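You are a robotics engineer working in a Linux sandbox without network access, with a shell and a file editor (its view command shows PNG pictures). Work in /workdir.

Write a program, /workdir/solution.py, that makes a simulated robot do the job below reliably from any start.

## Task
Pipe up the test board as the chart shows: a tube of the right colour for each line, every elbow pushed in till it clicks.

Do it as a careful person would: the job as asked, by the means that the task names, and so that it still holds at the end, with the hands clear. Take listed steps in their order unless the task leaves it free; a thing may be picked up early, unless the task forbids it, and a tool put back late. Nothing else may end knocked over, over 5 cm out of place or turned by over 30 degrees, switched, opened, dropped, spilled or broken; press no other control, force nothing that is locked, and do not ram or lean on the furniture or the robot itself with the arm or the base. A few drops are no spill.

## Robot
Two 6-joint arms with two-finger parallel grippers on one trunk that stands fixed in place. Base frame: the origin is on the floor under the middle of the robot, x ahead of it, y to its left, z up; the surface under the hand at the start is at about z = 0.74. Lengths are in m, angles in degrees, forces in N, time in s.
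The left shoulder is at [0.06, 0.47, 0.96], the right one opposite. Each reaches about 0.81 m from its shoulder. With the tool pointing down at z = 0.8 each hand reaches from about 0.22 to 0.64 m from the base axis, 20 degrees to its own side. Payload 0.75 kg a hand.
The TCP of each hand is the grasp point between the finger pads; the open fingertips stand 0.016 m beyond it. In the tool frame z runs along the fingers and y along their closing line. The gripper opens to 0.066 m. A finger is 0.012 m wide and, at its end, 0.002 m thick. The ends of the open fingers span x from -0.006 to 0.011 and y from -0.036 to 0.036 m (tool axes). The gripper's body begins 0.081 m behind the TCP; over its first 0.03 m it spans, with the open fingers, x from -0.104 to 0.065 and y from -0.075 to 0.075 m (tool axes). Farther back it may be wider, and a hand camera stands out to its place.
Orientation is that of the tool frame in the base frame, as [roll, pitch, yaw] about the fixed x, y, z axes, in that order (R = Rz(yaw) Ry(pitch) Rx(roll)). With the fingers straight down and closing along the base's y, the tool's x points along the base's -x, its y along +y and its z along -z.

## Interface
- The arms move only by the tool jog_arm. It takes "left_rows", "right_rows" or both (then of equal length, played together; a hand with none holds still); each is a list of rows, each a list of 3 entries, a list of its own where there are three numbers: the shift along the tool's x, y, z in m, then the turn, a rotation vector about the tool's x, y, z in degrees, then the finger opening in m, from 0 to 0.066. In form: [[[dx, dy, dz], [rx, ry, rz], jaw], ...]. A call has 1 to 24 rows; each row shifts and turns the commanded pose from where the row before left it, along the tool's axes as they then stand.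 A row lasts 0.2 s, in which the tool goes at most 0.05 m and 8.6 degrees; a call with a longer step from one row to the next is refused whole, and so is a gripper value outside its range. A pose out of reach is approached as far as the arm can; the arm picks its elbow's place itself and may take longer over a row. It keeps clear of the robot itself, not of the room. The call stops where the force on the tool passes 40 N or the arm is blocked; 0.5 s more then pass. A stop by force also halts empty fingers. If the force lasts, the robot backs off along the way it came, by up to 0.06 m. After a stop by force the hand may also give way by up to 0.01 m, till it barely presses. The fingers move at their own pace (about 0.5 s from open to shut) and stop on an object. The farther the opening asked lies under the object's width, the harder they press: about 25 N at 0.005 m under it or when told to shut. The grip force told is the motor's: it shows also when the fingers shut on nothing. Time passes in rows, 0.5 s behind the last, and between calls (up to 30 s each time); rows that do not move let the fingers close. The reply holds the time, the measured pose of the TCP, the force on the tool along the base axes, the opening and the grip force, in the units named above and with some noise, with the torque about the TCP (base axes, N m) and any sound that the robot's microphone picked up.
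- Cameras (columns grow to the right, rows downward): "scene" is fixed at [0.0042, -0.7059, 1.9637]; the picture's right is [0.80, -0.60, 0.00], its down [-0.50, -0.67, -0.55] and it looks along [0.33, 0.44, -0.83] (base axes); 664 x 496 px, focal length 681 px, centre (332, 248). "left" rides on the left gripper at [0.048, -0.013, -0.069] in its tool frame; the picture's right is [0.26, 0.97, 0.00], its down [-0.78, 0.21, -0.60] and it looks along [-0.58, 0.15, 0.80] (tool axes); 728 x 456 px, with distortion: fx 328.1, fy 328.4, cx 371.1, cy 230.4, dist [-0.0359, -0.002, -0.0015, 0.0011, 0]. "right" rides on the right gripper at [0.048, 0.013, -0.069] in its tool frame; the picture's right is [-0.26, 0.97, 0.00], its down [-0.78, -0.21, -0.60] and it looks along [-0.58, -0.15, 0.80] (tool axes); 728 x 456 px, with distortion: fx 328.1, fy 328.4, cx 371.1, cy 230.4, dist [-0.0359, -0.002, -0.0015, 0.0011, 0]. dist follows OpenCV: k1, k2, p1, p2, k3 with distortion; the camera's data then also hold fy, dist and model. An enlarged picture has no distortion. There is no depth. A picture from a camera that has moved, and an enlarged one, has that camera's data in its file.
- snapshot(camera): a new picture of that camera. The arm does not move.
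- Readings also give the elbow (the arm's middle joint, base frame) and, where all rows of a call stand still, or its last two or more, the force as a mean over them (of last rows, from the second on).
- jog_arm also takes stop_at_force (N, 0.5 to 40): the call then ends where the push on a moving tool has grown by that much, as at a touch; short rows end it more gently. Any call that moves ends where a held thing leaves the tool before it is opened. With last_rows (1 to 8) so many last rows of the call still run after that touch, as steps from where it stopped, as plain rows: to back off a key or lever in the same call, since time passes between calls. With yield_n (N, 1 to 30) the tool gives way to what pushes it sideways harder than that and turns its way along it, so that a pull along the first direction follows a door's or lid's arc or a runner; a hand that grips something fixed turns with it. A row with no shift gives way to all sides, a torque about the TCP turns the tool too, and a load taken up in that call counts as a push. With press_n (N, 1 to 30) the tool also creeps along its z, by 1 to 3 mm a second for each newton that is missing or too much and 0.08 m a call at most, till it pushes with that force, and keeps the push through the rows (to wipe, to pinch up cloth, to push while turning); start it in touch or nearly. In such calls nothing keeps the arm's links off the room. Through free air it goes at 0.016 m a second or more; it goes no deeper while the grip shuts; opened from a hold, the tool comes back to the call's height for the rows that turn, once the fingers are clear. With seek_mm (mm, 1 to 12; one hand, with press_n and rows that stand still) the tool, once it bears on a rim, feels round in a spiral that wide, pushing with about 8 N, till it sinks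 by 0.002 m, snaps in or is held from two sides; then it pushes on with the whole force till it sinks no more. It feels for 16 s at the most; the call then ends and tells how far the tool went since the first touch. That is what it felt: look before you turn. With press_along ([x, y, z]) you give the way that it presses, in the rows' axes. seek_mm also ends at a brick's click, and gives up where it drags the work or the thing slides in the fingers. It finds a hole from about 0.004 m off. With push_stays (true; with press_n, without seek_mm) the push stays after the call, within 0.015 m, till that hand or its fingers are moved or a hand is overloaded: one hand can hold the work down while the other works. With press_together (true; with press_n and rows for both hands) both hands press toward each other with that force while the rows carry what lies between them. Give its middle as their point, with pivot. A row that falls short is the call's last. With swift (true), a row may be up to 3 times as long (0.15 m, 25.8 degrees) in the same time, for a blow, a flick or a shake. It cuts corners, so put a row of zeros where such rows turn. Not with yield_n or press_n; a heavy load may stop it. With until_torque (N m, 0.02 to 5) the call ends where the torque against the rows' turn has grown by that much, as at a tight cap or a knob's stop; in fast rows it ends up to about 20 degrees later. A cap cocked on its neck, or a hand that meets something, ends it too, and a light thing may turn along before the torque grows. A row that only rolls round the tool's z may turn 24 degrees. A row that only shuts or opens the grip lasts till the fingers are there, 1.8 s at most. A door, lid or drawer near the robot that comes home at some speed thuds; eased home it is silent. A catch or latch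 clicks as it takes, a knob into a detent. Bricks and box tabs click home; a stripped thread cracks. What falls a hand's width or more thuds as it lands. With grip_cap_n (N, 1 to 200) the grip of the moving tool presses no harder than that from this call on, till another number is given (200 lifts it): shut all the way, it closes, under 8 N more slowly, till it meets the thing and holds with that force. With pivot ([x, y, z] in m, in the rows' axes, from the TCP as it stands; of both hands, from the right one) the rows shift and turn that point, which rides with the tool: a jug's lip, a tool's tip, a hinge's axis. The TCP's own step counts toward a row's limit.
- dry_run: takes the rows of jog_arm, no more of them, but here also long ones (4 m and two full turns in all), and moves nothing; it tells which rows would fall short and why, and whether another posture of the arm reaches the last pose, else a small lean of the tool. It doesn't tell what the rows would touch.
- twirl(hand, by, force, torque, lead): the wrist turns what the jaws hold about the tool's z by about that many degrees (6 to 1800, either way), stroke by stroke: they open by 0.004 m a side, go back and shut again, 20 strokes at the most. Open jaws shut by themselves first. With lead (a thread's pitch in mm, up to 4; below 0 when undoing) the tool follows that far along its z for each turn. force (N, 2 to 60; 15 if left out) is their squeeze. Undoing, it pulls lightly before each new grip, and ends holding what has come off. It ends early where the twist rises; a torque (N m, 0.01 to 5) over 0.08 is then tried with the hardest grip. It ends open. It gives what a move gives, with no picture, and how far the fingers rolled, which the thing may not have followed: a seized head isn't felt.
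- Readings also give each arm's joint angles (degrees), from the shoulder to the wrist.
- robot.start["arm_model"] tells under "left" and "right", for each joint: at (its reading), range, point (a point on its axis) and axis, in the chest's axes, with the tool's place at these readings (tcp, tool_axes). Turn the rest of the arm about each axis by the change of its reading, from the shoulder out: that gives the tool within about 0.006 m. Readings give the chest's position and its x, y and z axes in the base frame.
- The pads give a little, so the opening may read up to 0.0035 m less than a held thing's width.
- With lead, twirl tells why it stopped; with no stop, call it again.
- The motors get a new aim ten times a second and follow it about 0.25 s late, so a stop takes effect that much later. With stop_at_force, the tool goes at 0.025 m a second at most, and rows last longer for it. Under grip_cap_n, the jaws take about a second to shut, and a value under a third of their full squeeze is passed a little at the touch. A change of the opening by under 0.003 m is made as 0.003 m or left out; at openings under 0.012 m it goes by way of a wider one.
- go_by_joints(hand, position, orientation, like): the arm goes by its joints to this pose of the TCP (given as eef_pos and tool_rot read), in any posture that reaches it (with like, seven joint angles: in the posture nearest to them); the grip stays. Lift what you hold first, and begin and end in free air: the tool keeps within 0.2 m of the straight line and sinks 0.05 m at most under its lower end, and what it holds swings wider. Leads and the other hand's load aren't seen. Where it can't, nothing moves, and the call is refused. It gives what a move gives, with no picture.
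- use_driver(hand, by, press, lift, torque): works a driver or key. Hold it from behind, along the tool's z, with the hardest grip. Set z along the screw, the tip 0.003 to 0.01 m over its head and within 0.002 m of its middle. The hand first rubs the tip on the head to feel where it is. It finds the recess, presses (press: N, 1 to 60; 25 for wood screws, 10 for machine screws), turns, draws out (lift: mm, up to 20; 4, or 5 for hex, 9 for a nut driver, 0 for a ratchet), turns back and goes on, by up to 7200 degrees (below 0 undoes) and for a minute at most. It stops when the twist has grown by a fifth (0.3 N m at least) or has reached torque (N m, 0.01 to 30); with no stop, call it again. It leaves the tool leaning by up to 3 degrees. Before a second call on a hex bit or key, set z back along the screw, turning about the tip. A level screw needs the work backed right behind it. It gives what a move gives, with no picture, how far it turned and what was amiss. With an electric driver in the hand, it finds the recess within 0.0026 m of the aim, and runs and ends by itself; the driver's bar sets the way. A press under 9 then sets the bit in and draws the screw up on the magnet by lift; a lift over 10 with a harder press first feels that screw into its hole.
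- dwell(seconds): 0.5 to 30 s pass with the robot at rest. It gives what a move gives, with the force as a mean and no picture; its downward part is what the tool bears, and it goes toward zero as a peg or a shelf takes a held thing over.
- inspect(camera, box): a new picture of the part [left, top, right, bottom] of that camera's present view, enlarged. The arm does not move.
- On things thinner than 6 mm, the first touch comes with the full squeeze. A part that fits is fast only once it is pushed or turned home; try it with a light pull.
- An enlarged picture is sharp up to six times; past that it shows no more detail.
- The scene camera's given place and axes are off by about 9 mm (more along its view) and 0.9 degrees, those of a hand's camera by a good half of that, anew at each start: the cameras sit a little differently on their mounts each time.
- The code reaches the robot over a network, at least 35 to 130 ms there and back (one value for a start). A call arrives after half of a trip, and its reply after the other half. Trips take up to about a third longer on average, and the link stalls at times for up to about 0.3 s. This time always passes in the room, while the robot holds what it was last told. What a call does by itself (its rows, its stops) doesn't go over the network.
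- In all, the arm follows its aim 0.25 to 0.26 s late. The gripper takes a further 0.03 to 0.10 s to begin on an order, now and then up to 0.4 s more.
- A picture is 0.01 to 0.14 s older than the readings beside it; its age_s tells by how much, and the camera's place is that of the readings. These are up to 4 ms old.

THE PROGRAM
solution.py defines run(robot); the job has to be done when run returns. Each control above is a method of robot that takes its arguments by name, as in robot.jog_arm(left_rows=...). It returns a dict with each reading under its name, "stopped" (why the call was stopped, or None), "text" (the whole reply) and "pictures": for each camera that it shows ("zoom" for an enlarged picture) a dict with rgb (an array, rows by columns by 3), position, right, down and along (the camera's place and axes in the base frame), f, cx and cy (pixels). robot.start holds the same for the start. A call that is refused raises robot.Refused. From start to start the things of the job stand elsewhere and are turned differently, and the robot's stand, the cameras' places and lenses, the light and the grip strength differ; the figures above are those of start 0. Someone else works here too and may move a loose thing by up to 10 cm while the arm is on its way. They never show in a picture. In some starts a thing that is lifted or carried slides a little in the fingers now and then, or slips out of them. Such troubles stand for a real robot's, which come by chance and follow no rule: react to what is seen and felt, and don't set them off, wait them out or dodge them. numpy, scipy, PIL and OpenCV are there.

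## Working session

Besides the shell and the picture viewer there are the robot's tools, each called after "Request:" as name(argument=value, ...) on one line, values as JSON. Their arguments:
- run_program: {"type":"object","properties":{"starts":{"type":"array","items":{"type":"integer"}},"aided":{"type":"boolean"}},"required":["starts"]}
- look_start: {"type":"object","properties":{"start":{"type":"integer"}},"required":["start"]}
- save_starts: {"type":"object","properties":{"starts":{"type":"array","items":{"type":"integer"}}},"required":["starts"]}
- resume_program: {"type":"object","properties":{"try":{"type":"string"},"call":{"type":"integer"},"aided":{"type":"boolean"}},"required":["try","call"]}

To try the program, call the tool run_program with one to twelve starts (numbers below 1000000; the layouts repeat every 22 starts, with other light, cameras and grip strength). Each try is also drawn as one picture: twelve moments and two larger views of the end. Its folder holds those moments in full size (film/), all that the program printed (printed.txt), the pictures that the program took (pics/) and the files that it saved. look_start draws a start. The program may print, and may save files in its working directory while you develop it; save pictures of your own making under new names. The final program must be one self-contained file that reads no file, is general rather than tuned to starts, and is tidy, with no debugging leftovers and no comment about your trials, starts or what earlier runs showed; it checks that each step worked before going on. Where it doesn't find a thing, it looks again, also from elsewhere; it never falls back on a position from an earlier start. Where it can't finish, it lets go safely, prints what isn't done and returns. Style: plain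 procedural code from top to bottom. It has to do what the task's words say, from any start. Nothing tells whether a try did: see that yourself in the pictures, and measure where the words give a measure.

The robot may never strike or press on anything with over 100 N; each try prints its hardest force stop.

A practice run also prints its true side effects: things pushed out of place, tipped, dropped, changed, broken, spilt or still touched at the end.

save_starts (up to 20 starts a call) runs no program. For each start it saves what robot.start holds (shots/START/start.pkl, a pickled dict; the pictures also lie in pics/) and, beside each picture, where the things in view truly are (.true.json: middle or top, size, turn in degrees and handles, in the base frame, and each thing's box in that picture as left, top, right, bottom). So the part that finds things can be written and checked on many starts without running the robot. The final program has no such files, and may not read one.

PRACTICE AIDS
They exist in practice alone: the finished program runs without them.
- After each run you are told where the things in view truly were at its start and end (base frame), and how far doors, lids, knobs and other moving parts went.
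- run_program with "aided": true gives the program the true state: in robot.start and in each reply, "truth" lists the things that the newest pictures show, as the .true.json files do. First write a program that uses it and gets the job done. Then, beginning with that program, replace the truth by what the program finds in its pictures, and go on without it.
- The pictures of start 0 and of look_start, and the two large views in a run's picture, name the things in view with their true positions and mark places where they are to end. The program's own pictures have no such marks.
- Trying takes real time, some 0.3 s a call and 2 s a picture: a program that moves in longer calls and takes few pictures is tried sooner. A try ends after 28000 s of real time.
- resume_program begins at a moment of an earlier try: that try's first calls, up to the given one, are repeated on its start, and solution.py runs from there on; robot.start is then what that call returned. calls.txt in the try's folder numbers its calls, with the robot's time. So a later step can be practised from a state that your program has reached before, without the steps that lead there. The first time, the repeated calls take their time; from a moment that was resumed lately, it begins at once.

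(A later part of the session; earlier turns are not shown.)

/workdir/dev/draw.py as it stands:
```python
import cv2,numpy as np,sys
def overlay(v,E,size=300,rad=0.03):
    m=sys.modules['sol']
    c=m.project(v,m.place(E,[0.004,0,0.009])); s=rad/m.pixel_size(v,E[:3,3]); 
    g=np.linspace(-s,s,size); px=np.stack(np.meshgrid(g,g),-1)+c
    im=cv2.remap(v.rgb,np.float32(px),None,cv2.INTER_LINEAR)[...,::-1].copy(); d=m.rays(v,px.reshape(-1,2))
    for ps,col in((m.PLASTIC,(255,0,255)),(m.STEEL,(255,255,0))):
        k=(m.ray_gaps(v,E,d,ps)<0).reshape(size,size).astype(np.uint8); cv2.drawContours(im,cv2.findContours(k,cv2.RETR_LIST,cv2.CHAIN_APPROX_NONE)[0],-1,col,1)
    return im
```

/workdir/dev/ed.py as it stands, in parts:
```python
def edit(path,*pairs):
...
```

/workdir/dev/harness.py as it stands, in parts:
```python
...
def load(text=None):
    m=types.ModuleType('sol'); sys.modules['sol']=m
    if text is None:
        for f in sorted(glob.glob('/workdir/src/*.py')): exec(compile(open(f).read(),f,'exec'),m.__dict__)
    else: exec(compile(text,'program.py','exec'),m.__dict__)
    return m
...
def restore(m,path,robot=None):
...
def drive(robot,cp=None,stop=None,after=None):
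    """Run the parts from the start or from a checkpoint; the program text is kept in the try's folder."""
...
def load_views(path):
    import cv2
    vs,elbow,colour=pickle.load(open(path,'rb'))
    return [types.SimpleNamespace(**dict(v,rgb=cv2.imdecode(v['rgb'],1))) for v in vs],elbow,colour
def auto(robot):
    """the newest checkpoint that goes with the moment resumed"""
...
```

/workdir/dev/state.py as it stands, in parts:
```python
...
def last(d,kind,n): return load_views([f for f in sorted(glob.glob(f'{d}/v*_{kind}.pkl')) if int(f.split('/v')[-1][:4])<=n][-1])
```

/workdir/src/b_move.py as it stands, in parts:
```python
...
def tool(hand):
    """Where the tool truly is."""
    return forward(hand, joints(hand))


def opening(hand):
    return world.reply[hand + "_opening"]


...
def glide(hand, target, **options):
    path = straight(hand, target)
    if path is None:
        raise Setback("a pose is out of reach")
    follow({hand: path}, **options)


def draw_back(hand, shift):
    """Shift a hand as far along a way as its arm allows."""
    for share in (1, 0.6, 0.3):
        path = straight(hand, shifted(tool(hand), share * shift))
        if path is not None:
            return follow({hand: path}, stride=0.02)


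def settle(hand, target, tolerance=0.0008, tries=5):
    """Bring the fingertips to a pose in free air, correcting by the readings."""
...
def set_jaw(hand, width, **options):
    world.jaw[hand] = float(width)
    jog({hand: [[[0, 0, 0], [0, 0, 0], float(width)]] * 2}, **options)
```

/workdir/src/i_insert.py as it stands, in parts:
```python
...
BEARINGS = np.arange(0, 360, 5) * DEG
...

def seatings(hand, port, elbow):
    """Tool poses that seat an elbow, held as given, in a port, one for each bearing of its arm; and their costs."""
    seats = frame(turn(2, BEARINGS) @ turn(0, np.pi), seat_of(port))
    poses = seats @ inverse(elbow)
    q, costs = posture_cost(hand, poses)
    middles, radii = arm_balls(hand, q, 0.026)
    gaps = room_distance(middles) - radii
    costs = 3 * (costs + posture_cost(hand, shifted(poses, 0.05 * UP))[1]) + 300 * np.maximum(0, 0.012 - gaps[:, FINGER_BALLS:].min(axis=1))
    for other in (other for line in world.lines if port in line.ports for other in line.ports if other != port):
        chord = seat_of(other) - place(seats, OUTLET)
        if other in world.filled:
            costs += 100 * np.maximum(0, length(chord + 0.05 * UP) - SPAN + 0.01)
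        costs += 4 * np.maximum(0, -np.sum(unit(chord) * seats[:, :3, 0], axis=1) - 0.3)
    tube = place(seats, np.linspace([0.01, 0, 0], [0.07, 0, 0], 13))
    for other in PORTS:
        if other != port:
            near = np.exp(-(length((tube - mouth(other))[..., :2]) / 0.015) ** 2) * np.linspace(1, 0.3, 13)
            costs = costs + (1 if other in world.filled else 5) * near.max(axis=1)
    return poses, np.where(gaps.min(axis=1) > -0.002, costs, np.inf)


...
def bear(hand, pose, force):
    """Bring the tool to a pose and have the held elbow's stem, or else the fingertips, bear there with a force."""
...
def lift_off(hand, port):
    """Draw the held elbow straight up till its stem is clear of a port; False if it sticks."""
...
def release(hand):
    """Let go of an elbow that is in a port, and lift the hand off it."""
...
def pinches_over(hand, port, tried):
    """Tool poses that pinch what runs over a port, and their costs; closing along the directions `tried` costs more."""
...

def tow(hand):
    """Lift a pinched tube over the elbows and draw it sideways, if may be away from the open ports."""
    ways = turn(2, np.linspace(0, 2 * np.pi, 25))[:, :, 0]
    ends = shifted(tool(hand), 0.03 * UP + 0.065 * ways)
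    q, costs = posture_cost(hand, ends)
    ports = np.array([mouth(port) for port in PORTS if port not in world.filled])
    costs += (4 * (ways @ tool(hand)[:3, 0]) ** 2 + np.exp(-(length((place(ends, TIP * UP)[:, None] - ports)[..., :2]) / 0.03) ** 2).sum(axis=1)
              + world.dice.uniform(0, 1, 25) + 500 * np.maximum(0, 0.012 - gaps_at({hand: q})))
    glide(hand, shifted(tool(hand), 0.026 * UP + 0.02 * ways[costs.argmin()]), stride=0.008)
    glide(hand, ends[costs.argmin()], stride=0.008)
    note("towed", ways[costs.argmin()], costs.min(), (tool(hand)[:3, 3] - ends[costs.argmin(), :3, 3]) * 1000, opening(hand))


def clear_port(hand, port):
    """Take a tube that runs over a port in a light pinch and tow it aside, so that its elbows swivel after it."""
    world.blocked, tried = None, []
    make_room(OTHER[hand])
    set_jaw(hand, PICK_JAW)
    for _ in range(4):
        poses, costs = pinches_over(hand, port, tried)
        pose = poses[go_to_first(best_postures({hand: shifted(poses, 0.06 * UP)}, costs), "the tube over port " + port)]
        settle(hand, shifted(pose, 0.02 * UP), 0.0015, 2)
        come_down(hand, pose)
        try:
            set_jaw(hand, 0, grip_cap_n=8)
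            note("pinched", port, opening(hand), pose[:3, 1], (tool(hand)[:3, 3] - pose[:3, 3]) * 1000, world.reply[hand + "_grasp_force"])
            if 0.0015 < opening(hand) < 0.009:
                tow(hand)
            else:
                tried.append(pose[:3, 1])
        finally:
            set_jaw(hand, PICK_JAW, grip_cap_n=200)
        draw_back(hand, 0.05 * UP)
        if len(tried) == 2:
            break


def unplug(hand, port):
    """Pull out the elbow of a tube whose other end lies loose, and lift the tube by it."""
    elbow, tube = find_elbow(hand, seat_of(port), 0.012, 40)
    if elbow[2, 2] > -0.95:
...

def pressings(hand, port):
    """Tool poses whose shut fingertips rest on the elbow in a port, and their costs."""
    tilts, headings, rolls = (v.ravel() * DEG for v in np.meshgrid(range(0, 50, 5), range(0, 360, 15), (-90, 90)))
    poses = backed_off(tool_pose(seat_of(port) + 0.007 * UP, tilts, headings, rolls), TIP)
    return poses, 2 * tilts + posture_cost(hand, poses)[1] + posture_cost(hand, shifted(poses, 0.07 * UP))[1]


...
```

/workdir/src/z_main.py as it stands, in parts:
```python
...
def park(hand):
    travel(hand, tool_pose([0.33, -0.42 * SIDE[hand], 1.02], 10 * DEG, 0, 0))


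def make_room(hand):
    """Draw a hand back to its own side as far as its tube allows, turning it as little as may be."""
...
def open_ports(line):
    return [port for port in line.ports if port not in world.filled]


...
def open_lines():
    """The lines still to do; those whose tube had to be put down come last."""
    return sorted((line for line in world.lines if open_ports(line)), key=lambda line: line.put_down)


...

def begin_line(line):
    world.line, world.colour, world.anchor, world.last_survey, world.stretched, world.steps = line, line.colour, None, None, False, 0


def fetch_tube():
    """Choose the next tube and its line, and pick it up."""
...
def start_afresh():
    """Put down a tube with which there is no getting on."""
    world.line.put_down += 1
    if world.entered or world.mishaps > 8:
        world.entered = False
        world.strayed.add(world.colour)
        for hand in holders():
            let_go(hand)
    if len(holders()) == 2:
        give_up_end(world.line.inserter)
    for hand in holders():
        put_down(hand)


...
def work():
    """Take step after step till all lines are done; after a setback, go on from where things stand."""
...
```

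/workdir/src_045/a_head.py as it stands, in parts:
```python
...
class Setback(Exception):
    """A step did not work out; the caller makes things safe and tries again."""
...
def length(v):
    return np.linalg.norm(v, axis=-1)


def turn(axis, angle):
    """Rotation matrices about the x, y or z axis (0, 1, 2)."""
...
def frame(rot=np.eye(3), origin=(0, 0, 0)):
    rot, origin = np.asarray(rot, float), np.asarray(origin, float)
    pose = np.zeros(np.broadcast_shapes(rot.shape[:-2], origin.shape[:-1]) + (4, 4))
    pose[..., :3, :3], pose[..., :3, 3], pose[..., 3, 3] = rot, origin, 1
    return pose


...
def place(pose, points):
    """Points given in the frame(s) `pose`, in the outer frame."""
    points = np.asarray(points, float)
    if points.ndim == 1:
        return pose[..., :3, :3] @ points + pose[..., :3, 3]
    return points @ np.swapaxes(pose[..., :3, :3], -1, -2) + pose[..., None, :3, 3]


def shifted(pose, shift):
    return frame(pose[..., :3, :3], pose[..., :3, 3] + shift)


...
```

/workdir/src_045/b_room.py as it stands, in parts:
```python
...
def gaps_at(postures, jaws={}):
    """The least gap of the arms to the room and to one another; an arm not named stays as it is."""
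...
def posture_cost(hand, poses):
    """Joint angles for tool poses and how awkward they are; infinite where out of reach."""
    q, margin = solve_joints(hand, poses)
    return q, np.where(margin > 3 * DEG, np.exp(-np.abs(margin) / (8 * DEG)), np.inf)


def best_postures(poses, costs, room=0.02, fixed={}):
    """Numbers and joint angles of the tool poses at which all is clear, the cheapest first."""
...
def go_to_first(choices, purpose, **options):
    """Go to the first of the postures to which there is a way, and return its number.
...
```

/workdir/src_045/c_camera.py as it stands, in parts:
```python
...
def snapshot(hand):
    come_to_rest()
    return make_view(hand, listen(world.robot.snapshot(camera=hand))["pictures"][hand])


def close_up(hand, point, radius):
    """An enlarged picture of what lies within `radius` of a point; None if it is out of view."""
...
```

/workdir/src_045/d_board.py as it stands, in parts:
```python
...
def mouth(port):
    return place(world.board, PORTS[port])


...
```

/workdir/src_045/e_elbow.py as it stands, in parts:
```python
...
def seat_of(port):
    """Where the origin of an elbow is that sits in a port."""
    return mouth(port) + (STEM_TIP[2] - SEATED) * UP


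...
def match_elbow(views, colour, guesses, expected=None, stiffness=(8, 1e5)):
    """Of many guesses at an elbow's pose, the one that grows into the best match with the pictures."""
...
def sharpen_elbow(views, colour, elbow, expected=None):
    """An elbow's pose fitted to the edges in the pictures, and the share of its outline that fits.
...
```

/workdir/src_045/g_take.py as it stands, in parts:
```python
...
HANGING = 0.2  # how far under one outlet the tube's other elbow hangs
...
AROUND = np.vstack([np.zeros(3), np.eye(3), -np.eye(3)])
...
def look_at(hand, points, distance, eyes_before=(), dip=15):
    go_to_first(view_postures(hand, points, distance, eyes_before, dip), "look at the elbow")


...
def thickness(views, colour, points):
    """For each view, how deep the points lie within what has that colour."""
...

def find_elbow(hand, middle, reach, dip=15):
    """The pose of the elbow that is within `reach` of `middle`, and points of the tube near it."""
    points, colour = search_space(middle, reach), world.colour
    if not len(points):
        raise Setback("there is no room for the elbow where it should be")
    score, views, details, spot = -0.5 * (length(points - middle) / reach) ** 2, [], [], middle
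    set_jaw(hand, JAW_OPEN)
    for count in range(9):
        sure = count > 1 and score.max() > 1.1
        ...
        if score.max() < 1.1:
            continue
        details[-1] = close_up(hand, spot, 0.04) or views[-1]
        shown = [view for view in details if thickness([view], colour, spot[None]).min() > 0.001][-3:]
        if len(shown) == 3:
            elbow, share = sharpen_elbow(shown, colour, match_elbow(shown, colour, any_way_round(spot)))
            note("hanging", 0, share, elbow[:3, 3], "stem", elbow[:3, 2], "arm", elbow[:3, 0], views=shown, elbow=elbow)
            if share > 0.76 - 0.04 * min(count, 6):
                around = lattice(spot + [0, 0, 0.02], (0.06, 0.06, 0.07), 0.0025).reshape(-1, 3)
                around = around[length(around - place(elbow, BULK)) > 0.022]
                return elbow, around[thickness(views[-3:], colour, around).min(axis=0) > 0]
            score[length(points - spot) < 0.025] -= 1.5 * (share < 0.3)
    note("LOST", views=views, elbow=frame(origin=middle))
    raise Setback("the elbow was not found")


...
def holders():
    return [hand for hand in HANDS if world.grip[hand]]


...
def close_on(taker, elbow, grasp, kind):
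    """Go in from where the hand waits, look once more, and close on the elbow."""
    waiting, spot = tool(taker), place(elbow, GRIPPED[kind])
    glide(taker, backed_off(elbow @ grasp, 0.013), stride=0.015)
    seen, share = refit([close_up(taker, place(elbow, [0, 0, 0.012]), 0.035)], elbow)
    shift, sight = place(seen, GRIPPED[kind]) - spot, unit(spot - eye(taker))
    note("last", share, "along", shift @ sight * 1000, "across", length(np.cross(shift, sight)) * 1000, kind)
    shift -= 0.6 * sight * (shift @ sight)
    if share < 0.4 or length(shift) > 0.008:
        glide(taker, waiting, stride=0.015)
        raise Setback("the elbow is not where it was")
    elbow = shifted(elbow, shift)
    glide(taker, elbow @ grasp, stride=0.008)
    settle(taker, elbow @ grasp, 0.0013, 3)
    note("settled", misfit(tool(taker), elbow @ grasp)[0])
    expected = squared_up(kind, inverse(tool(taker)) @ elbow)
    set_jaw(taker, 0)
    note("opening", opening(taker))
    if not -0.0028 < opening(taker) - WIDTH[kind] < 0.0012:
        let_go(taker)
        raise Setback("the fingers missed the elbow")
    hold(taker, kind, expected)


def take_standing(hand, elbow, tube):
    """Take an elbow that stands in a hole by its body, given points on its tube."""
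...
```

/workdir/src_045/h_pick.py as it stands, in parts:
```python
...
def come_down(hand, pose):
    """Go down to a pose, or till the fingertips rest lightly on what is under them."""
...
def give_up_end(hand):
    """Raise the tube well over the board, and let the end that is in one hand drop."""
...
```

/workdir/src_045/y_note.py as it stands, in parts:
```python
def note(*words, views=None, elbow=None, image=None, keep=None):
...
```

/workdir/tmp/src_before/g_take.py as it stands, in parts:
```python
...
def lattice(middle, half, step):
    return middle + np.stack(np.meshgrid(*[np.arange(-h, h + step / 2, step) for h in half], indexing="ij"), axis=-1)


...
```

```bash
cd /workdir; cat src/h_pick.py
```

```text
# ---------------------------------------------------------------- picking a tube up

PICK_JAW = 0.022


def survey(area):
    """Find the tubes in an area; on a hand's side, first where they were last."""
    aims, known, views = table_points(area, 0.03), world.tubes[area], []
    if known and area != "board":
        lines = np.vstack([tube.line[::3] for tube in known])
        aims = aims[length(aims[:, None, :2] - lines[:, :2]).min(axis=1) < 0.05]
    for hand in pickers(area):
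        park(OTHER[hand])
        own = aims[SIDE[hand] * (aims[:, 1] - world.board[1, 3]) < 0.1] if area == "board" else aims
        views += look_over(hand, own, 7 if known or area == "board" else 10)
    world.tubes[area] = find_tubes(views, table_points(area, 0.004), 0.064 if area == "board" else 0.04)
    world.last_survey = area
    note("tubes", area, *[f"{tube.colour}:{tube.score:.0f}{'*' * tube.seated}" for tube in world.tubes[area]], keep=views if area == "board" else None)
    if area != "board" and len(world.tubes[area]) < len(known):
        world.tubes[area] = []
        survey(area)


def pickers(area):
    return HANDS if area == "board" else [area]


def tube_balls(tubes):
    """Balls that fill tubes and their elbows."""
    middles = np.vstack([tube.line for tube in tubes])
    return middles, np.concatenate([np.r_[0.014, np.full(len(tube.line) - 2, 0.0025), 0.014] for tube in tubes])


def burden(tube, tubes):
    """How many of the other tubes lie on this one."""
    own, count = tube_balls([tube]), 0
    for other in tubes:
        middles, radii = tube_balls([other])
        offsets = middles - own[0][:, None]
        over = length(offsets[..., :2]) < np.maximum(radii, own[1][:, None]) + 0.002
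        count += other is not tube and bool(np.any(over & (offsets[..., 2] > 0.0005)))
    return count


def finger_costs(hand, poses, jaws, others):
    """How much the balls `others` are in the way of a hand that comes down to poses and closes."""
    gaps = []
    for back, jaw in [(0.04, jaws[0]), (0.02, jaws[0])] + [(0, jaw) for jaw in jaws]:
        gaps.append(ball_gaps(hand_at(hand, backed_off(poses, back), jaw), others))
    return 400 * np.maximum(0, 0.004 - np.min(gaps, axis=0))


def tube_grasp(hand, tube, tubes):
    """The best way to pinch a tube near one of its elbows."""
    line = tube.line.copy()
    line[2:-2] = (line[1:-3] + 2 * line[2:-2] + line[3:-1]) / 4
    choices = []
    for path in (line, line[::-1]):
        for n in range(4, min(22, len(path) - 6)):
            along = unit(path[n + 1] - path[n - 1])
            across = unit(np.cross(along, UP))
            pitch, lean, flip, aside = (v.ravel() for v in np.meshgrid(np.arange(-45, 46, 15) * DEG, np.arange(-30, 31, 15) * DEG,
                                                                       [0, np.pi], [0, -0.005, 0.005]))
            rot = np.column_stack([along, across, np.cross(along, across)]) @ turn(0, lean) @ turn(1, pitch) @ turn(2, flip)
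            poses = frame(rot, path[n] + aside[:, None] * across - (TIP - 0.007) * rot[..., 2])
            balls = hand_at(hand, poses, PICK_JAW)
            sunk = np.maximum(0, (floor_under(balls, 0.003) + balls[1] - balls[0][..., 2]).max(axis=1))
            poses = backed_off(poses, sunk / np.maximum(-rot[:, 2, 2], 0.3))
            cost = (abs(STUB + (n - 1) * STEP - 0.045) / 0.025 + 150 * np.abs(aside) + 300 * max(0, 0.04 - length(path[n] - path[0]))
                    + 1.5 * angle_between(path[n + 2] - path[n], path[n] - path[n - 2]) + 1.5 * pitch ** 2 + lean ** 2
                    + 2 * (1 + rot[:, 2, 2]) + 0.3 * (flip > 0) + 150 * sunk + 1500 * np.maximum(0, sunk - 0.006)
                    + posture_cost(hand, poses)[1] + posture_cost(hand, shifted(poses, 0.05 * UP))[1]
                    + sum(1.5 * (length(path[n] - spot) < 0.012) for spot in world.missed))
            middles, radii = tube_balls(tubes)
            foreign = (length(middles - path[n]) > 0.02) | (length(middles[:, None] - path[n - 3:n + 6]).min(axis=1) > 0.002)
            for k in np.argsort(cost)[:4]:
                if np.isfinite(cost[k]):
                    gap = room_gaps(arm_balls(hand, solve_joints(hand, shifted(poses[k], 0.01 * UP))[0], PICK_JAW))
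                    total = (cost[k] + 600 * max(0, 0.006 - gap) + world.dice.uniform(0, 0.1 + world.mishaps)
                             + finger_costs(hand, poses[k], (PICK_JAW, 0.012, 0.004), (middles[foreign], radii[foreign])))
                    choices.append(Record(cost=total, pose=poses[k], path=path, at=n, low=sunk[k] > 0.003))
    return min(choices, key=lambda choice: choice.cost, default=Record(cost=np.inf))


def tube_offset(hand, grasp):
    """How far to the side of the fingers' middle the hand's camera sees the tube; None if it is gone."""
    view = close_up(hand, grasp.path[grasp.at], 0.04)
    if view is None:
        return 0
    shifts = np.arange(-0.008, 0.0081, 0.0005)
    points = grasp.path[grasp.at - 2:grasp.at + 3] + shifts[:, None, None] * grasp.pose[:3, 1]
    depth = np.minimum(thickness([view], world.colour, points)[0], 0.002).mean(axis=1)
    note("offset", shifts[depth.argmax()], depth.max(), image=view.rgb[..., ::-1])
    return shifts[depth.argmax()] if depth.max() > -0.001 else None


def come_down(hand, pose):
    """Go down to a pose, or till the fingertips rest lightly on what is under them."""
    free = world.reply[hand + "_ft_force"][2]
    for _ in range(2):
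        glide(hand, pose, stride=0.006)
        push = world.reply[hand + "_ft_force"][2] - free
        if push > 12:
            glide(hand, shifted(tool(hand), 0.0003 * UP), stride=0.006)
        if push > 6 or tool(hand)[2, 3] < pose[2, 3] + 0.002:
            break


def unrack(hand, tube):
    """Lift one of a tube's elbows out of the hole it stands in and lay it down; False if none stands in one."""
    for end in sorted((tube.line[0], tube.line[-1]), key=lambda end: -end[2]):
        spot = place(inverse(world.board), end)
        if end[2] > TABLE_Z + 0.028 and (abs(spot[0]) > 0.18 or length((spot - PORT_POINTS) * FLAT).min() < 0.008):
            elbow, points = find_elbow(hand, end, 0.018, 40)
            if elbow[2, 2] < -0.95:
                take_standing(hand, elbow, points)
                try:
                    glide(hand, shifted(tool(hand), 0.024 * UP), stride=0.006)
                    glide(hand, shifted(tool(hand), 0.035 * elbow[:3, 0]), stride=0.01)
                finally:
                    let_go(hand)
                return True
    return False


def pinch(hand, grasp):
    """Pinch a tube where it lies; returns how the hand holds it."""
    set_jaw(hand, PICK_JAW)
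    travel(hand, backed_off(grasp.pose, 0.06))
    glide(hand, backed_off(grasp.pose, 0.025), stride=0.02)
    offset = tube_offset(hand, grasp)
    if offset is None:
        glide(hand, backed_off(grasp.pose, 0.06))
        raise Setback("the tube is no longer where it was")
    pose = shifted(grasp.pose, offset * grasp.pose[:3, 1])
    settle(hand, backed_off(pose, 0.015), 0.002, 2)
    come_down(hand, shifted(pose, -0.002 * grasp.low * UP))
    note("down", place(inverse(pose), tool(hand)[:3, 3]), grasp.low, grasp.cost)
    set_jaw(hand, 0)
    if not 0.001 < opening(hand) < 0.0045:
        let_go(hand)
        raise Setback("the fingers missed the tube")
    stub, before, spot, after = place(inverse(tool(hand)), grasp.path[[0, grasp.at - 1, grasp.at, grasp.at + 1]])
    way = unit(after - before)
    return Record(kind="tube", outlet=spot * [1, 0, 1] + 0.02 * way, way=way, stub=stub, spent=STEP * grasp.at + 0.007)


def peel(hand, way, far):
    """Peel the pinched tube off the table toward its far end, till it hangs from the hand."""
    draw = world.dice.uniform
    glide(hand, shifted(tool(hand), 0.05 * UP), stride=0.015)
    spots = draw([0.3, -0.3, 0], [0.6, 0.3, 0], (3000, 3)) + [0, -0.2 * SIDE[hand], TABLE_Z + 0.33]
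    poses = tool_pose(spots, draw(0, 70, 3000) * DEG, outward(hand, far) + draw(-1, 1, 3000), draw(-np.pi, np.pi, 3000))
    lower, lower_costs = posture_cost(hand, shifted(poses, -0.14 * UP))
    costs = 25 * length((spots - far)[:, :2]) + lower_costs + (poses[:, :3, :3] @ way)[:, 2]
    top = go_to_first(((n, {hand: lower[n]}) for n, _ in best_postures({hand: poses}, costs)), "lift the tube", stride=0.025)
    glide(hand, poses[top], stride=0.02)


def pick(hand, grasp):
    """Pick a tube up; if it will not come, put it back."""
    grip, spot = pinch(hand, grasp), tool(hand)
    try:
        peel(hand, grip.way, grasp.path[-1])
    except Setback:
        world.strayed.add(world.colour)
        go({hand: solve_joints(hand, shifted(spot, 0.025 * UP))[0]}, stride=0.02)
        let_go(hand)
        raise
    world.grip[hand], world.hanging = grip, (grip.spent - HANGING - 0.03) * UP
    check_grips()


def present(hand):
    """Hold the tube over the board, with its short end toward the other hand."""
    draw, stub = world.dice.uniform, world.grip[hand].stub
    spots = meeting_points(3000)
    poses = tool_pose(spots, draw(20, 100, 3000) * DEG, outward(hand, spots.mean(axis=0)) + draw(-1, 1, 3000), draw(-np.pi, np.pi, 3000))
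    poses = shifted(poses, spots - place(poses, stub))
    wanted = unit(world.shoulder[OTHER[hand]] - spots.mean(axis=0) + 0.3 * UP)
    costs = 2 * angle_between(poses[:, :3, :3] @ stub - poses[:, :3, 2] * TIP, wanted) ** 2 + restlessness(3000)
    go_to_first(best_postures({hand: poses}, costs), "show the tube", stride=0.025)


def bring_outlet(hand, spots, costs, purpose):
    """Bring the place where the tube leaves a hand to one of the spots, with the tube pointing down."""
    grip = world.grip[hand]
    poses = frame(Rotation.random(len(spots), random_state=world.dice).as_matrix())
    poses = shifted(poses, spots - place(poses, grip.outlet))
    costs = costs + 2 * poses[:, 2, :3] @ grip.way + 2 * np.maximum(0, poses[:, 2, 2] + 0.3) + restlessness(len(spots))
    go_to_first(best_postures({hand: poses}, costs), purpose, stride=0.025)


def give_up_end(hand):
    """Raise the tube well over the board, and let the end that is in one hand drop."""
    draw, spots = world.dice.uniform, meeting_points(1000)
    spots = {OTHER[hand]: spots, hand: spots + draw([-0.1, 0, -0.12], [0.1, 0.2, 0], (1000, 3)) * [1, -SIDE[hand], 1]}
    poses = {side: forward(side, reach_with_wrist(side, spots[side], joints(side)[3:] * draw(0.6, 1, (1000, 3)))) for side in HANDS}
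    go_to_first(best_postures(poses, np.zeros(1000)), None, stride=0.025)
    let_go(hand)


def lower_to(hand, spots):
    """Bring a hand to one of the spots, if there is a way, and let go there."""
    poses = forward(hand, reach_with_wrist(hand, spots, joints(hand)[3:] * world.dice.uniform(0.3, 1, spots.shape)))
    go_to_first(best_postures({hand: poses}, 8 * SIDE[hand] * spots[:, 1]), None, stride=0.02)
    let_go(hand)


def put_down(hand):
    """Lay the held tube on the hand's side of the table, or its free end beside the seated one."""
    draw = world.dice.uniform
    make_room(OTHER[hand])
    if world.anchor is not None:
        return lower_to(hand, world.anchor + draw([-0.15, -0.17, 0.015], [0.1, 0.17, 0.04], (2000, 3)))
    bring_outlet(hand, place(world.board, draw([0.22, 0.02, 0.25], [0.32, 0.1, 0.28], (4000, 3)) * [SIDE[hand], 1, 1]), 0, None)
    world.grip[hand] = None
    lower_to(hand, tool(hand)[:3, 3] * FLAT + draw([-0.16, -0.03, TABLE_Z + 0.045], [-0.1, 0.03, TABLE_Z + 0.06], (2000, 3)))
    if abs(tool(hand)[1, 3] - world.board[1, 3]) < 0.2:
        world.strayed.add(world.colour)
    world.unsure.add(hand)
    world.tubes[hand] = []
```

```bash
cd /workdir; cat > tmp/t.py <<'E'
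from harness import *
import draw, cv2
m=load(); d='/workdir/runs/045_start119/'; restore(m,d+'cp1126.pkl'); 
rows=[]
for f in sorted(glob.glob(d+'v*_hanging.pkl')):
    n=int(f.split('/v')[-1][:4])
    if not 1126<n<1400: continue
    vs,e,c=load_views(f)
    seats=m.frame(m.turn(2,m.BEARINGS)@m.turn(0,np.pi),m.seat_of('A'))
    a=m.match_elbow(vs,c,seats,None,(300,1e6))
    b,s=m.sharpen_elbow(vs,c,a,a)
    print(n,'match',(a[:3,3]-m.seat_of('A'))*1000,round(np.degrees(np.arctan2(a[1,0],a[0,0]))),a[2,2].round(3),'sharp',(b[:3,3]-m.seat_of('A'))*1000,round(np.degrees(np.arctan2(b[1,0],b[0,0]))),b[2,2].round(3),round(s,2))
    if len(rows)<4 and n%3==0: rows.append(np.hstack([draw.overlay(v,a) for v in vs]+[draw.overlay(v,b) for v in vs]))
cv2.imwrite('/workdir/tmp/a.png',np.vstack(rows))
E
dev/py tmp/t.py
```

```text
1139 match [ 0.5574  0.4309 -0.412 ] -9 -0.998 sharp [1.0933 0.3654 0.2822] -13 -0.996 0.39
1142 match [ 0.8306  0.6101 -0.8305] -22 -0.996 sharp [ 0.363   0.3556 -0.3042] -27 -0.999 0.5
1145 match [ 0.8908  0.3248 -0.6156] -22 -0.997 sharp [ 0.2117  0.128  -0.1698] -26 -0.999 0.58
1148 match [ 0.7666  0.1342 -0.5799] -20 -0.997 sharp [-0.0139  0.05   -0.1151] -26 -0.999 0.54
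1151 match [ 0.8573 -0.0321 -0.7752] -19 -0.997 sharp [ 0.426  -0.1075 -0.6691] -25 -1.0 0.5
1154 match [ 0.7756 -0.0786 -0.823 ] -19 -0.997 sharp [-0.1348  0.0087 -0.7229] -25 -1.0 0.52
1157 match [ 0.7106 -0.1026 -0.7819] -20 -0.998 sharp [ 0.6405 -0.0078 -0.9978] -25 -0.998 0.47
1180 match [ 0.937   0.6905 -0.6942] -21 -0.987 sharp [ 1.1121  1.5889 -1.2589] -36 -0.98 0.29
1183 match [ 0.8756  0.1212 -0.5822] -10 -0.996 sharp [ 2.1102 -0.0947  2.1876] -9 -1.0 0.36
1186 match [ 0.3716 -0.1478 -0.3378] -9 -0.996 sharp [ 1.5761 -0.3434  3.2191] -9 -0.995 0.42
1189 match [ 0.3703 -0.1339 -0.3404] -9 -0.995 sharp [ 1.5015 -0.2761  3.4202] -9 -0.995 0.42
1192 match [ 0.2747  0.3005 -0.6475] -10 -0.994 sharp [0.6201 0.5137 2.8963] -11 -0.998 0.41
1195 match [ 0.3945  0.5717 -0.7405] -11 -0.994 sharp [1.7853 0.3258 2.9468] -11 -0.993 0.44
1198 match [ 0.6867  0.5449 -1.0876] -16 -0.996 sharp [1.628  0.3299 1.356 ] -29 -0.996 0.5
1218 match [1.8366 0.3417 0.4714] -23 -0.998 sharp [ 1.0644  1.0096 -1.4355] -33 -0.984 0.34
1224 match [ 0.8837 -0.0945  0.0966] -18 -0.998 sharp [-0.1606 -0.1381  0.1671] -26 -1.0 0.57
1227 match [ 1.0297 -0.5024  0.2094] -6 -0.998 sharp [-0.0802 -0.0091 -0.6125] -21 -0.997 0.58
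1235 match [ 1.8754 -0.8183  1.0513] -12 -0.991 sharp [0.4465 0.187  1.1096] -27 -0.992 0.42
1257 match [ 1.0396  0.2954 -0.3651] -21 -0.993 sharp [ 0.7228  1.2962 -0.7226] -35 -0.984 0.33
1261 match [ 1.4711 -1.3842  0.3164] -7 -0.999 sharp [ 1.574  -1.2031  0.58  ] -11 -0.996 0.4
1264 match [ 1.0207 -1.1804  0.5708] -11 -0.999 sharp [ 1.0629 -1.053   0.2348] -18 -0.996 0.44
1268 match [ 1.0417 -1.2747  0.6232] -7 -0.999 sharp [ 1.2539 -1.2197  0.8762] -8 -0.997 0.38
1272 match [ 0.979  -1.4979  0.6941] -6 -0.999 sharp [ 1.4752 -1.6988  1.5312] -8 -0.995 0.38
1297 match [0.9441 0.4192 0.6613] -23 -0.995 sharp [1.9029 0.5294 0.0358] -35 -0.998 0.37
1300 match [ 0.2246  0.5049 -1.1578] -25 -0.998 sharp [ 0.7431 -0.4298 -0.2909] -29 -0.995 0.4
1304 match [ 0.7743 -0.0256  0.2042] -23 -0.997 sharp [0.4857 0.1827 0.1526] -31 -0.997 0.45
1307 match [ 0.6145 -0.0084 -0.0605] -24 -0.998 sharp [ 0.5519  0.1722 -0.1699] -30 -0.996 0.46
1310 match [-0.0622 -0.0027  0.7877] -24 -0.995 sharp [-0.5672 -0.2208  0.7424] -27 -0.998 0.53
1314 match [-0.0362 -0.0684  0.3873] -24 -0.998 sharp [-0.787  -0.256   0.0509] -26 -1.0 0.6
1317 match [-0.1021  0.0143 -0.0353] -24 -0.999 sharp [-0.786  -0.1937  0.0038] -26 -1.0 0.61
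1338 match [ 0.742  -0.8339 -0.7296] 13 -1.0 sharp [ 1.2769  0.6729 -1.3047] 17 -0.992 0.35
1343 match [-0.0913 -0.3355 -0.9937] 3 -0.996 sharp [-0.1206  1.2037 -0.9517] 4 -0.973 0.42
1348 match [ 0.802  -0.2721 -0.3576] -16 -0.999 sharp [-0.1379  0.0261 -0.548 ] -26 -1.0 0.48
1351 match [ 0.914  -0.8334  0.0053] -8 -1.0 sharp [-0.1082 -0.0168 -1.8206] -12 -0.999 0.32
1354 match [ 0.4427 -0.049  -0.6868] -23 -0.999 sharp [-0.1428 -0.033  -0.5229] -26 -1.0 0.59
1374 match [ 0.8825 -0.5909  0.7027] -17 -0.992 sharp [ 1.9972 -1.0689  1.6784] -29 -0.999 0.31
1377 match [ 0.7451 -0.6415  1.0064] -16 -0.989 sharp [ 1.4963 -0.958   0.3902] -28 -1.0 0.31
1380 match [ 1.1922 -1.1431  2.137 ] -21 -0.977 sharp [ 2.2574 -1.6538  3.209 ] -27 -0.938 0.39
1383 match [ 1.1201 -1.0556  1.9978] -22 -0.976 sharp [ 1.7082 -0.325   1.5873] -33 -0.938 0.36
1386 match [ 1.7159 -1.8515  2.1525] -10 -0.98 sharp [ 1.9245 -2.0054  0.223 ] -14 -0.983 0.22
1389 match [ 0.7878 -0.2768  0.8112] -18 -0.99 sharp [-0.9658 -0.1688 -0.3766] -25 -1.0 0.49
1392 match [ 0.8601 -0.4271  0.939 ] -18 -0.989 sharp [-0.8986 -0.3203  0.0248] -25 -1.0 0.51
```

```bash
cd /workdir; grep -n "put_down" src/*.py dev/*.py | grep -v "def put_down\|put_down(hand" ; cat > tmp/e.py <<'E'
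from ed import edit
edit('i_insert.py',
(('def tow(hand):','def pressings(hand, port):'),'''def tow(hand):
    """Lift a pinched tube and draw it sideways, away from the open ports if may be, till it resists."""
    ways = turn(2, np.linspace(0, 2 * np.pi, 25))[:, :, 0]
    ends = shifted(tool(hand), 0.022 * UP + 0.06 * ways)
    q, costs = posture_cost(hand, ends)
    ports = np.array([mouth(port) for port in PORTS if port not in world.filled])
    near = np.exp(-(length((place(ends, TIP * UP)[:, None] - ports)[..., :2]) / 0.03) ** 2).sum(axis=1)
    costs += 4 * (ways @ tool(hand)[:3, 0]) ** 2 + near + world.dice.uniform(0, 1, 25) + 500 * np.maximum(0, 0.012 - gaps_at({hand: q}))
    for way, count in ((UP, 2), (ways[costs.argmin()], 5)):
        for _ in range(count):
            before = tool(hand)[:3, 3]
            glide(hand, shifted(tool(hand), 0.012 * way), stride=0.006)
            note("towed", way, (tool(hand)[:3, 3] - before) * 1000, opening(hand), world.reply[hand + "_ft_force"])
            if (tool(hand)[:3, 3] - before) @ way < 0.005:
                break
    bear(hand, tool(hand), 0 * UP)


def clear_port(hand, port):
    """Take a tube that runs over a port in a light pinch and tow it aside, so that its elbows swivel after it."""
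    world.blocked, tried = None, []
    make_room(OTHER[hand])
    set_jaw(hand, PICK_JAW)
    for _ in range(4):
        poses, costs = pinches_over(hand, port, tried)
        pose = poses[go_to_first(best_postures({hand: shifted(poses, 0.06 * UP)}, costs), "the tube over port " + port)]
        settle(hand, shifted(pose, 0.02 * UP), 0.0015, 2)
        come_down(hand, pose)
        try:
            set_jaw(hand, 0, grip_cap_n=8)
            note("pinched", port, opening(hand), pose[:3, 1], (tool(hand)[:3, 3] - pose[:3, 3]) * 1000, world.reply[hand + "_grasp_force"])
            glide(hand, shifted(pose, 0.008 * UP), stride=0.003, rest=3)
            note("lifted", opening(hand), image=close_up(hand, mouth(port), 0.06).rgb[..., ::-1])
            if 0.0015 < opening(hand) < 0.009:
                tow(hand)
            else:
                tried.append(pose[:3, 1])
        finally:
            set_jaw(hand, PICK_JAW, grip_cap_n=200)
        draw_back(hand, 0.05 * UP)
        if len(tried) == 2:
            break


def find_seated(hand, port):
    """The pose of the elbow that sits in a port, where only its bearing is open, and points of the tube near it."""
    views, details, middle = [], [], seat_of(port) - BULK[2] * UP
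    set_jaw(hand, JAW_OPEN)
    for _ in range(3):
        look_at(hand, middle + 0.015 * AROUND, 0.18, [view.pose[:3, 3] for view in views], 40)
        views.append(snapshot(hand))
        details.append(close_up(hand, middle, 0.04) or views[-1])
    if np.median(thickness(details, world.colour, middle + 0.003 * AROUND).max(axis=1)) < 0.001:
        raise Setback(f"no elbow is seen in port {port}")
    match = match_elbow(details, world.colour, seats_in(port), stiffness=(300, 1e6))
    sharp, share = sharpen_elbow(details, world.colour, match, match)
    note("seated", share, (sharp[:3, 3] - seat_of(port)) * 1000, sharp[2, 2], views=details, elbow=sharp)
    elbow = sharp if share > 0.55 else match
    return elbow, tube_near(views, elbow)


def unplug(hand, port):
    """Pull out the elbow of a tube whose other end lies loose, and lift the tube by it."""
    take_standing(hand, *find_seated(hand, port))
    world.filled.remove(port)
    try:
        if not lift_off(hand, port):
            release(hand)
            raise Setback(f"the elbow does not come out of port {port}")
    finally:
        if not world.grip[hand]:
            world.filled.add(port)
    world.doubtful, world.hanging = set(), -HANGING * UP
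    draw_back(hand, 0.2 * UP)


'''),
('''def seatings(hand, port, elbow):''','''def seats_in(port):
    """The poses of an elbow that sits in a port, one for each bearing of its arm."""
    return frame(turn(2, BEARINGS) @ turn(0, np.pi), seat_of(port))


def seatings(hand, port, elbow):'''),
('''    seats = frame(turn(2, BEARINGS) @ turn(0, np.pi), seat_of(port))
    poses''','''    seats = seats_in(port)
    poses'''))
edit('g_take.py',
('''                around = lattice(spot + [0, 0, 0.02], (0.06, 0.06, 0.07), 0.0025).reshape(-1, 3)
                around = around[length(around - place(elbow, BULK)) > 0.022]
                return elbow, around[thickness(views[-3:], colour, around).min(axis=0) > 0]
''','''                return elbow, tube_near(views[-3:], elbow)
'''),
('''def find_elbow(hand, middle''','''def tube_near(views, elbow):
    """Points round an elbow at which all the views show its tube's colour."""
    around = lattice(place(elbow, BULK) + 0.02 * UP, (0.06, 0.06, 0.07), 0.0025).reshape(-1, 3)
    around = around[length(around - place(elbow, BULK)) > 0.022]
    return around[thickness(views, world.colour, around).min(axis=0) > 0]


def find_elbow(hand, middle'''),
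('if share < 0.4 or length(shift) > 0.008:','if share < 0.4 - 0.03 * world.mishaps or length(shift) > 0.008:'))
edit('z_main.py',
('''those whose tube had to be put down come last."""''','''those that had to be begun anew come last."""'''),
('line.put_down)','line.restarts)'),
('world.line.put_down += 1','world.line.restarts += 1'),
('''    begin_line(line)
    park(OTHER[line.inserter])
''','''    begin_line(line)
    world.mishaps = line.restarts
    line.restarts += 1
    park(OTHER[line.inserter])
'''))
E
cat dev/ed.py; grep -n "SETBACK\|FAULT\|== step" runs/045_start116/log.txt | awk -F'[][ ]' '$2>=1300 && $2<=1700' | cut -c1-150
```

```text
src/f_z_chart.py:68:            lines += [Record(colour=colour, put_down=0, ports=[list(PORTS)[ends[n]] for n in pair]) for pair in pairings[total.argmin()]]
src/z_main.py:71:    return sorted((line for line in world.lines if open_ports(line)), key=lambda line: line.put_down)
src/z_main.py:154:    world.line.put_down += 1
dev/harness.py:38:    for l in getattr(W,'lines',[]): l.__dict__.setdefault('put_down',0)
def edit(path,*pairs):
    path='/workdir/src/'+path if '/' not in path else path
    s=open(path).read()
    for a,b in pairs:
        if isinstance(a,tuple):
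            i=s.index(a[0]); j=s.index(a[1],i+1) if a[1] else len(s); s=s[:i]+b+s[j:]
        else:
            assert s.count(a)==1,(path,a,s.count(a))
            s=s.replace(a,b)
    open(path,'w').write(s)
591:[1311 2320s] == step {'left': 'body', 'right': None} anchor 9
603:[1330 2354s] == step {'left': None, 'right': None}  10
608:[1360 2412s] == step {'left': 'tube', 'right': None}  10
620:[1387 2456s] == step {'left': None, 'right': 'body'}  10
632:[1413 2496s] == step {'left': 'stem', 'right': 'body'}  10
654:[1440 2542s] SETBACK the elbow did not click into port AUX
655:[1440 2542s] == step {'left': 'stem', 'right': 'body'}  10
685:[1473 2610s] SETBACK the elbow did not click into port AUX
686:[1473 2610s] == step {'left': 'stem', 'right': 'body'}  10
687:[1476 2616s] == step {'left': 'stem', 'right': None}  10
695:[1490 2638s] == step {'left': None, 'right': 'body'}  10
708:[1517 2688s] == step {'left': 'stem', 'right': 'body'}  10
741:[1553 2767s] SETBACK the elbow did not click into port AUX
742:[1553 2767s] == step {'left': 'stem', 'right': 'body'}  10
781:[1596 2864s] SETBACK the elbow did not click into port AUX
782:[1596 2864s] == step {'left': 'stem', 'right': 'body'}  10
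783:[1599 2869s] == step {'left': 'stem', 'right': None}  10
791:[1615 2890s] == step {'left': None, 'right': 'body'}  10
802:[1637 2926s] == step {'left': 'stem', 'right': 'body'}  10
834:[1677 3016s] SETBACK the elbow did not click into port AUX
835:[1677 3016s] == step {'left': 'stem', 'right': 'body'}  10
```

```bash
cd /workdir; dev/py tmp/e.py; sed -i 's/put_down=0/restarts=0/' src/f_z_chart.py; sed -i "s/l.__dict__.setdefault('put_down',0)/l.__dict__.setdefault('restarts',l.__dict__.get('put_down',0))/" dev/harness.py
cat > solution.py <<'EOT'
import sys; sys.path.insert(0,'/workdir/dev')
from harness import *
def after(m):
    w=m.world
    if m.holders(): w.blocked=m.open_ports(w.line)[0]
    m.work()
def run(robot):
    S={}
    drive(robot,auto(robot),stop=lambda w,P:len(w.filled)>S.setdefault('n',len(w.filled)) or P.n>S.setdefault('c',P.n)+260,after=after)
EOT
dev/py -c "
from harness import *
m=load(); print('ok')" 2>&1 | tail -3
```

```text
ok
```

Request:
resume_program(try="045_start119", call=684, aided=true)

```text
start 119: the program ran to its end; ended at 1297 s after 30 calls; force stops 0; side effects: tb red5 b is still touched; picture: runs/048_start119/film.png
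truly, at the start (base frame, m): blue air tube middle [0.373, 0.188, 0.759]; blue elbow middle [0.375, 0.175, 0.746], turned -177.0 degrees; blue elbow middle [0.478, 0.201, 0.746], turned 176.0 degrees; blue air tube middle [0.456, -0.289, 0.763]; blue elbow middle [0.377, -0.332, 0.746], turned 78.0 degrees; blue elbow middle [0.492, -0.308, 0.746], turned 5.0 degrees; blue air tube middle [0.467, 0.324, 0.765]; blue elbow middle [0.38, 0.28, 0.746], turned 54.0 degrees; blue elbow middle [0.49, 0.303, 0.746], turned 10.0 degrees; yellow air tube middle [0.344, 0.168, 0.75]; yellow elbow middle [0.275, 0.117, 0.746], turned 139.0 degrees; yellow elbow middle [0.451, 0.234, 0.746], turned -145.0 degrees; yellow air tube middle [0.397, -0.373, 0.748]; yellow elbow middle [0.309, -0.384, 0.748], turned -33.0 degrees; yellow elbow middle [0.521, -0.344, 0.746], turned -162.0 degrees; red air tube middle [0.379, 0.273, 0.755]
truly, at the end (base frame, m): blue air tube middle [0.373, 0.188, 0.759]; blue elbow middle [0.375, 0.175, 0.746], turned -177.0 degrees; blue elbow middle [0.478, 0.201, 0.746], turned 176.0 degrees; blue air tube middle [0.456, -0.289, 0.763]; blue elbow middle [0.377, -0.332, 0.746], turned 78.0 degrees; blue elbow middle [0.492, -0.308, 0.746], turned 5.0 degrees; blue air tube middle [0.467, 0.322, 0.765]; blue elbow middle [0.38, 0.28, 0.746], turned 54.0 degrees; blue elbow middle [0.488, 0.303, 0.746], turned 3.0 degrees; yellow air tube middle [0.344, 0.168, 0.75]; yellow elbow middle [0.275, 0.117, 0.746], turned 139.0 degrees; yellow elbow middle [0.451, 0.234, 0.746], turned -145.0 degrees; yellow air tube middle [0.428, -0.052, 0.792]; yellow elbow middle [0.456, 0.011, 0.778], turned -146.0 degrees; yellow elbow middle [0.379, -0.024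, 0.778], turned -134.0 degrees; red air tube middle [0.517, 0.031, 0.855]
from (np.float64(0.0013999999999999373), '/workdir/runs/045_start119/cp0684.pkl')
ended by SystemError('dev stop')
seen 2 X:y1 OUT:y1
filled 5 mishaps 0 calls 711 real 79
```

```bash
cd /workdir; d=$(ls -d runs/048*); grep -v "refit\|stroke\|ring \|spot\|swing" $d/log.txt | cut -c1-170
```

```text
[684 0s] == step {'left': 'stem', 'right': 'body'}  4
[701 1280s] brushed [-0.4967 -0.7365  4.3464]
[704 1284s] above [0. 0. 0.] [-0.9251  0.829   1.3308]
[705 1287s] press [-0.9251  0.829   0.    ] [-0. -0. -3.] tip [-0.5168 -0.5684 -2.5349] [-5.1, -10.2, 6.4]
[706 1288s] press [-0.5168 -0.5684 -2.5349] [-0. -0. -8.] tip [ 0.4398 -0.3068 -5.8193] [0.9, 1.1, 6.7]
[707 1290s] press [ 0.4398 -0.3068 -5.8193] [ -0.  -0. -12.] tip [  0.5876  -0.1632 -10.3852] [-2.0, -5.1, 14.5]
[708 1291s]    reply: {'heard': 'snap'}
[708 1291s] press [  0.5876  -0.1632 -10.3852] [ -0.  -0. -14.] tip [  0.6324  -0.4714 -14.7169] [-2.0, -2.6, 15.4]
[711 1297s] == step {'left': 'stem', 'right': None} anchor 5
[711 1297s] Traceback (most recent call last):
  File "/workdir/dev/harness.py", line 50, in drive
    if cp: m.take_readings(robot.start); (after or (lambda m:m.work()))(m)
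                                         ~~~~~~~~~~~~~~~~~~~~~~~~~~~~~~^^^
  File "solution.py", line 6, in after
    m.work()
    ~~~~~~^^
  File "/workdir/src/z_main.py", line 253, in work
    checkpoint()
    ~~~~~~~~~~^^
  File "/workdir/src/y_note.py", line 34, in checkpoint
    raise SystemError("dev stop")
SystemError: dev stop
```

```bash
cd /workdir; cat > solution.py <<'EOT'
import sys; sys.path.insert(0,'/workdir/dev')
from harness import *
def after(m):
    w=m.world
    if m.holders(): w.blocked=m.open_ports(w.line)[0]; m.give_up_end(w.line.inserter)
    m.work()
def run(robot):
    S={}
    drive(robot,auto(robot),stop=lambda w,P:len(w.filled)>S.setdefault('n',len(w.filled)) or P.n>S.setdefault('c',P.n)+260,after=after)
EOT
```

```text
(no output)
```

Request:
resume_program(try="045_start119", call=684, aided=true)

```text
start 119: the program ran to its end; ended at 1722 s after 286 calls; force stops 0; side effects: tb red5 a is still touched; tb red5 b is still touched; picture: runs/049_start119/film.png
truly, at the start (base frame, m): blue air tube middle [0.373, 0.188, 0.759]; blue elbow middle [0.375, 0.175, 0.746], turned -177.0 degrees; blue elbow middle [0.478, 0.201, 0.746], turned 176.0 degrees; blue air tube middle [0.456, -0.289, 0.763]; blue elbow middle [0.377, -0.332, 0.746], turned 78.0 degrees; blue elbow middle [0.492, -0.308, 0.746], turned 5.0 degrees; blue air tube middle [0.467, 0.324, 0.765]; blue elbow middle [0.38, 0.28, 0.746], turned 54.0 degrees; blue elbow middle [0.49, 0.303, 0.746], turned 10.0 degrees; yellow air tube middle [0.344, 0.168, 0.75]; yellow elbow middle [0.275, 0.117, 0.746], turned 139.0 degrees; yellow elbow middle [0.451, 0.234, 0.746], turned -145.0 degrees; yellow air tube middle [0.397, -0.373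, 0.748]; yellow elbow middle [0.309, -0.384, 0.748], turned -33.0 degrees; yellow elbow middle [0.521, -0.344, 0.746], turned -162.0 degrees; red air tube middle [0.379, 0.273, 0.755]
truly, at the end (base frame, m): blue air tube middle [0.373, 0.188, 0.759]; blue elbow middle [0.375, 0.175, 0.746], turned -177.0 degrees; blue elbow middle [0.478, 0.201, 0.746], turned 176.0 degrees; blue air tube middle [0.456, -0.289, 0.763]; blue elbow middle [0.377, -0.332, 0.746], turned 78.0 degrees; blue elbow middle [0.492, -0.308, 0.746], turned 5.0 degrees; blue air tube middle [0.467, 0.322, 0.765]; blue elbow middle [0.38, 0.28, 0.746], turned 54.0 degrees; blue elbow middle [0.488, 0.303, 0.746], turned 3.0 degrees; yellow air tube middle [0.344, 0.168, 0.75]; yellow elbow middle [0.275, 0.117, 0.746], turned 139.0 degrees; yellow elbow middle [0.451, 0.234, 0.746], turned -145.0 degrees; yellow air tube middle [0.412, -0.057, 0.794]; yellow elbow middle [0.45, 0.011, 0.78], turned 151.0 degrees; yellow elbow middle [0.379, -0.024, 0.777], turned -134.0 degrees; red air tube middle [0.367, -0.058, 1.107]
from (np.float64(0.0), '/workdir/runs/048_start119/cp0684.pkl')
ended by SystemError('dev stop')
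seen 2 X:y3 OUT:y0
filled 4 mishaps 0 calls 967 real 769
```

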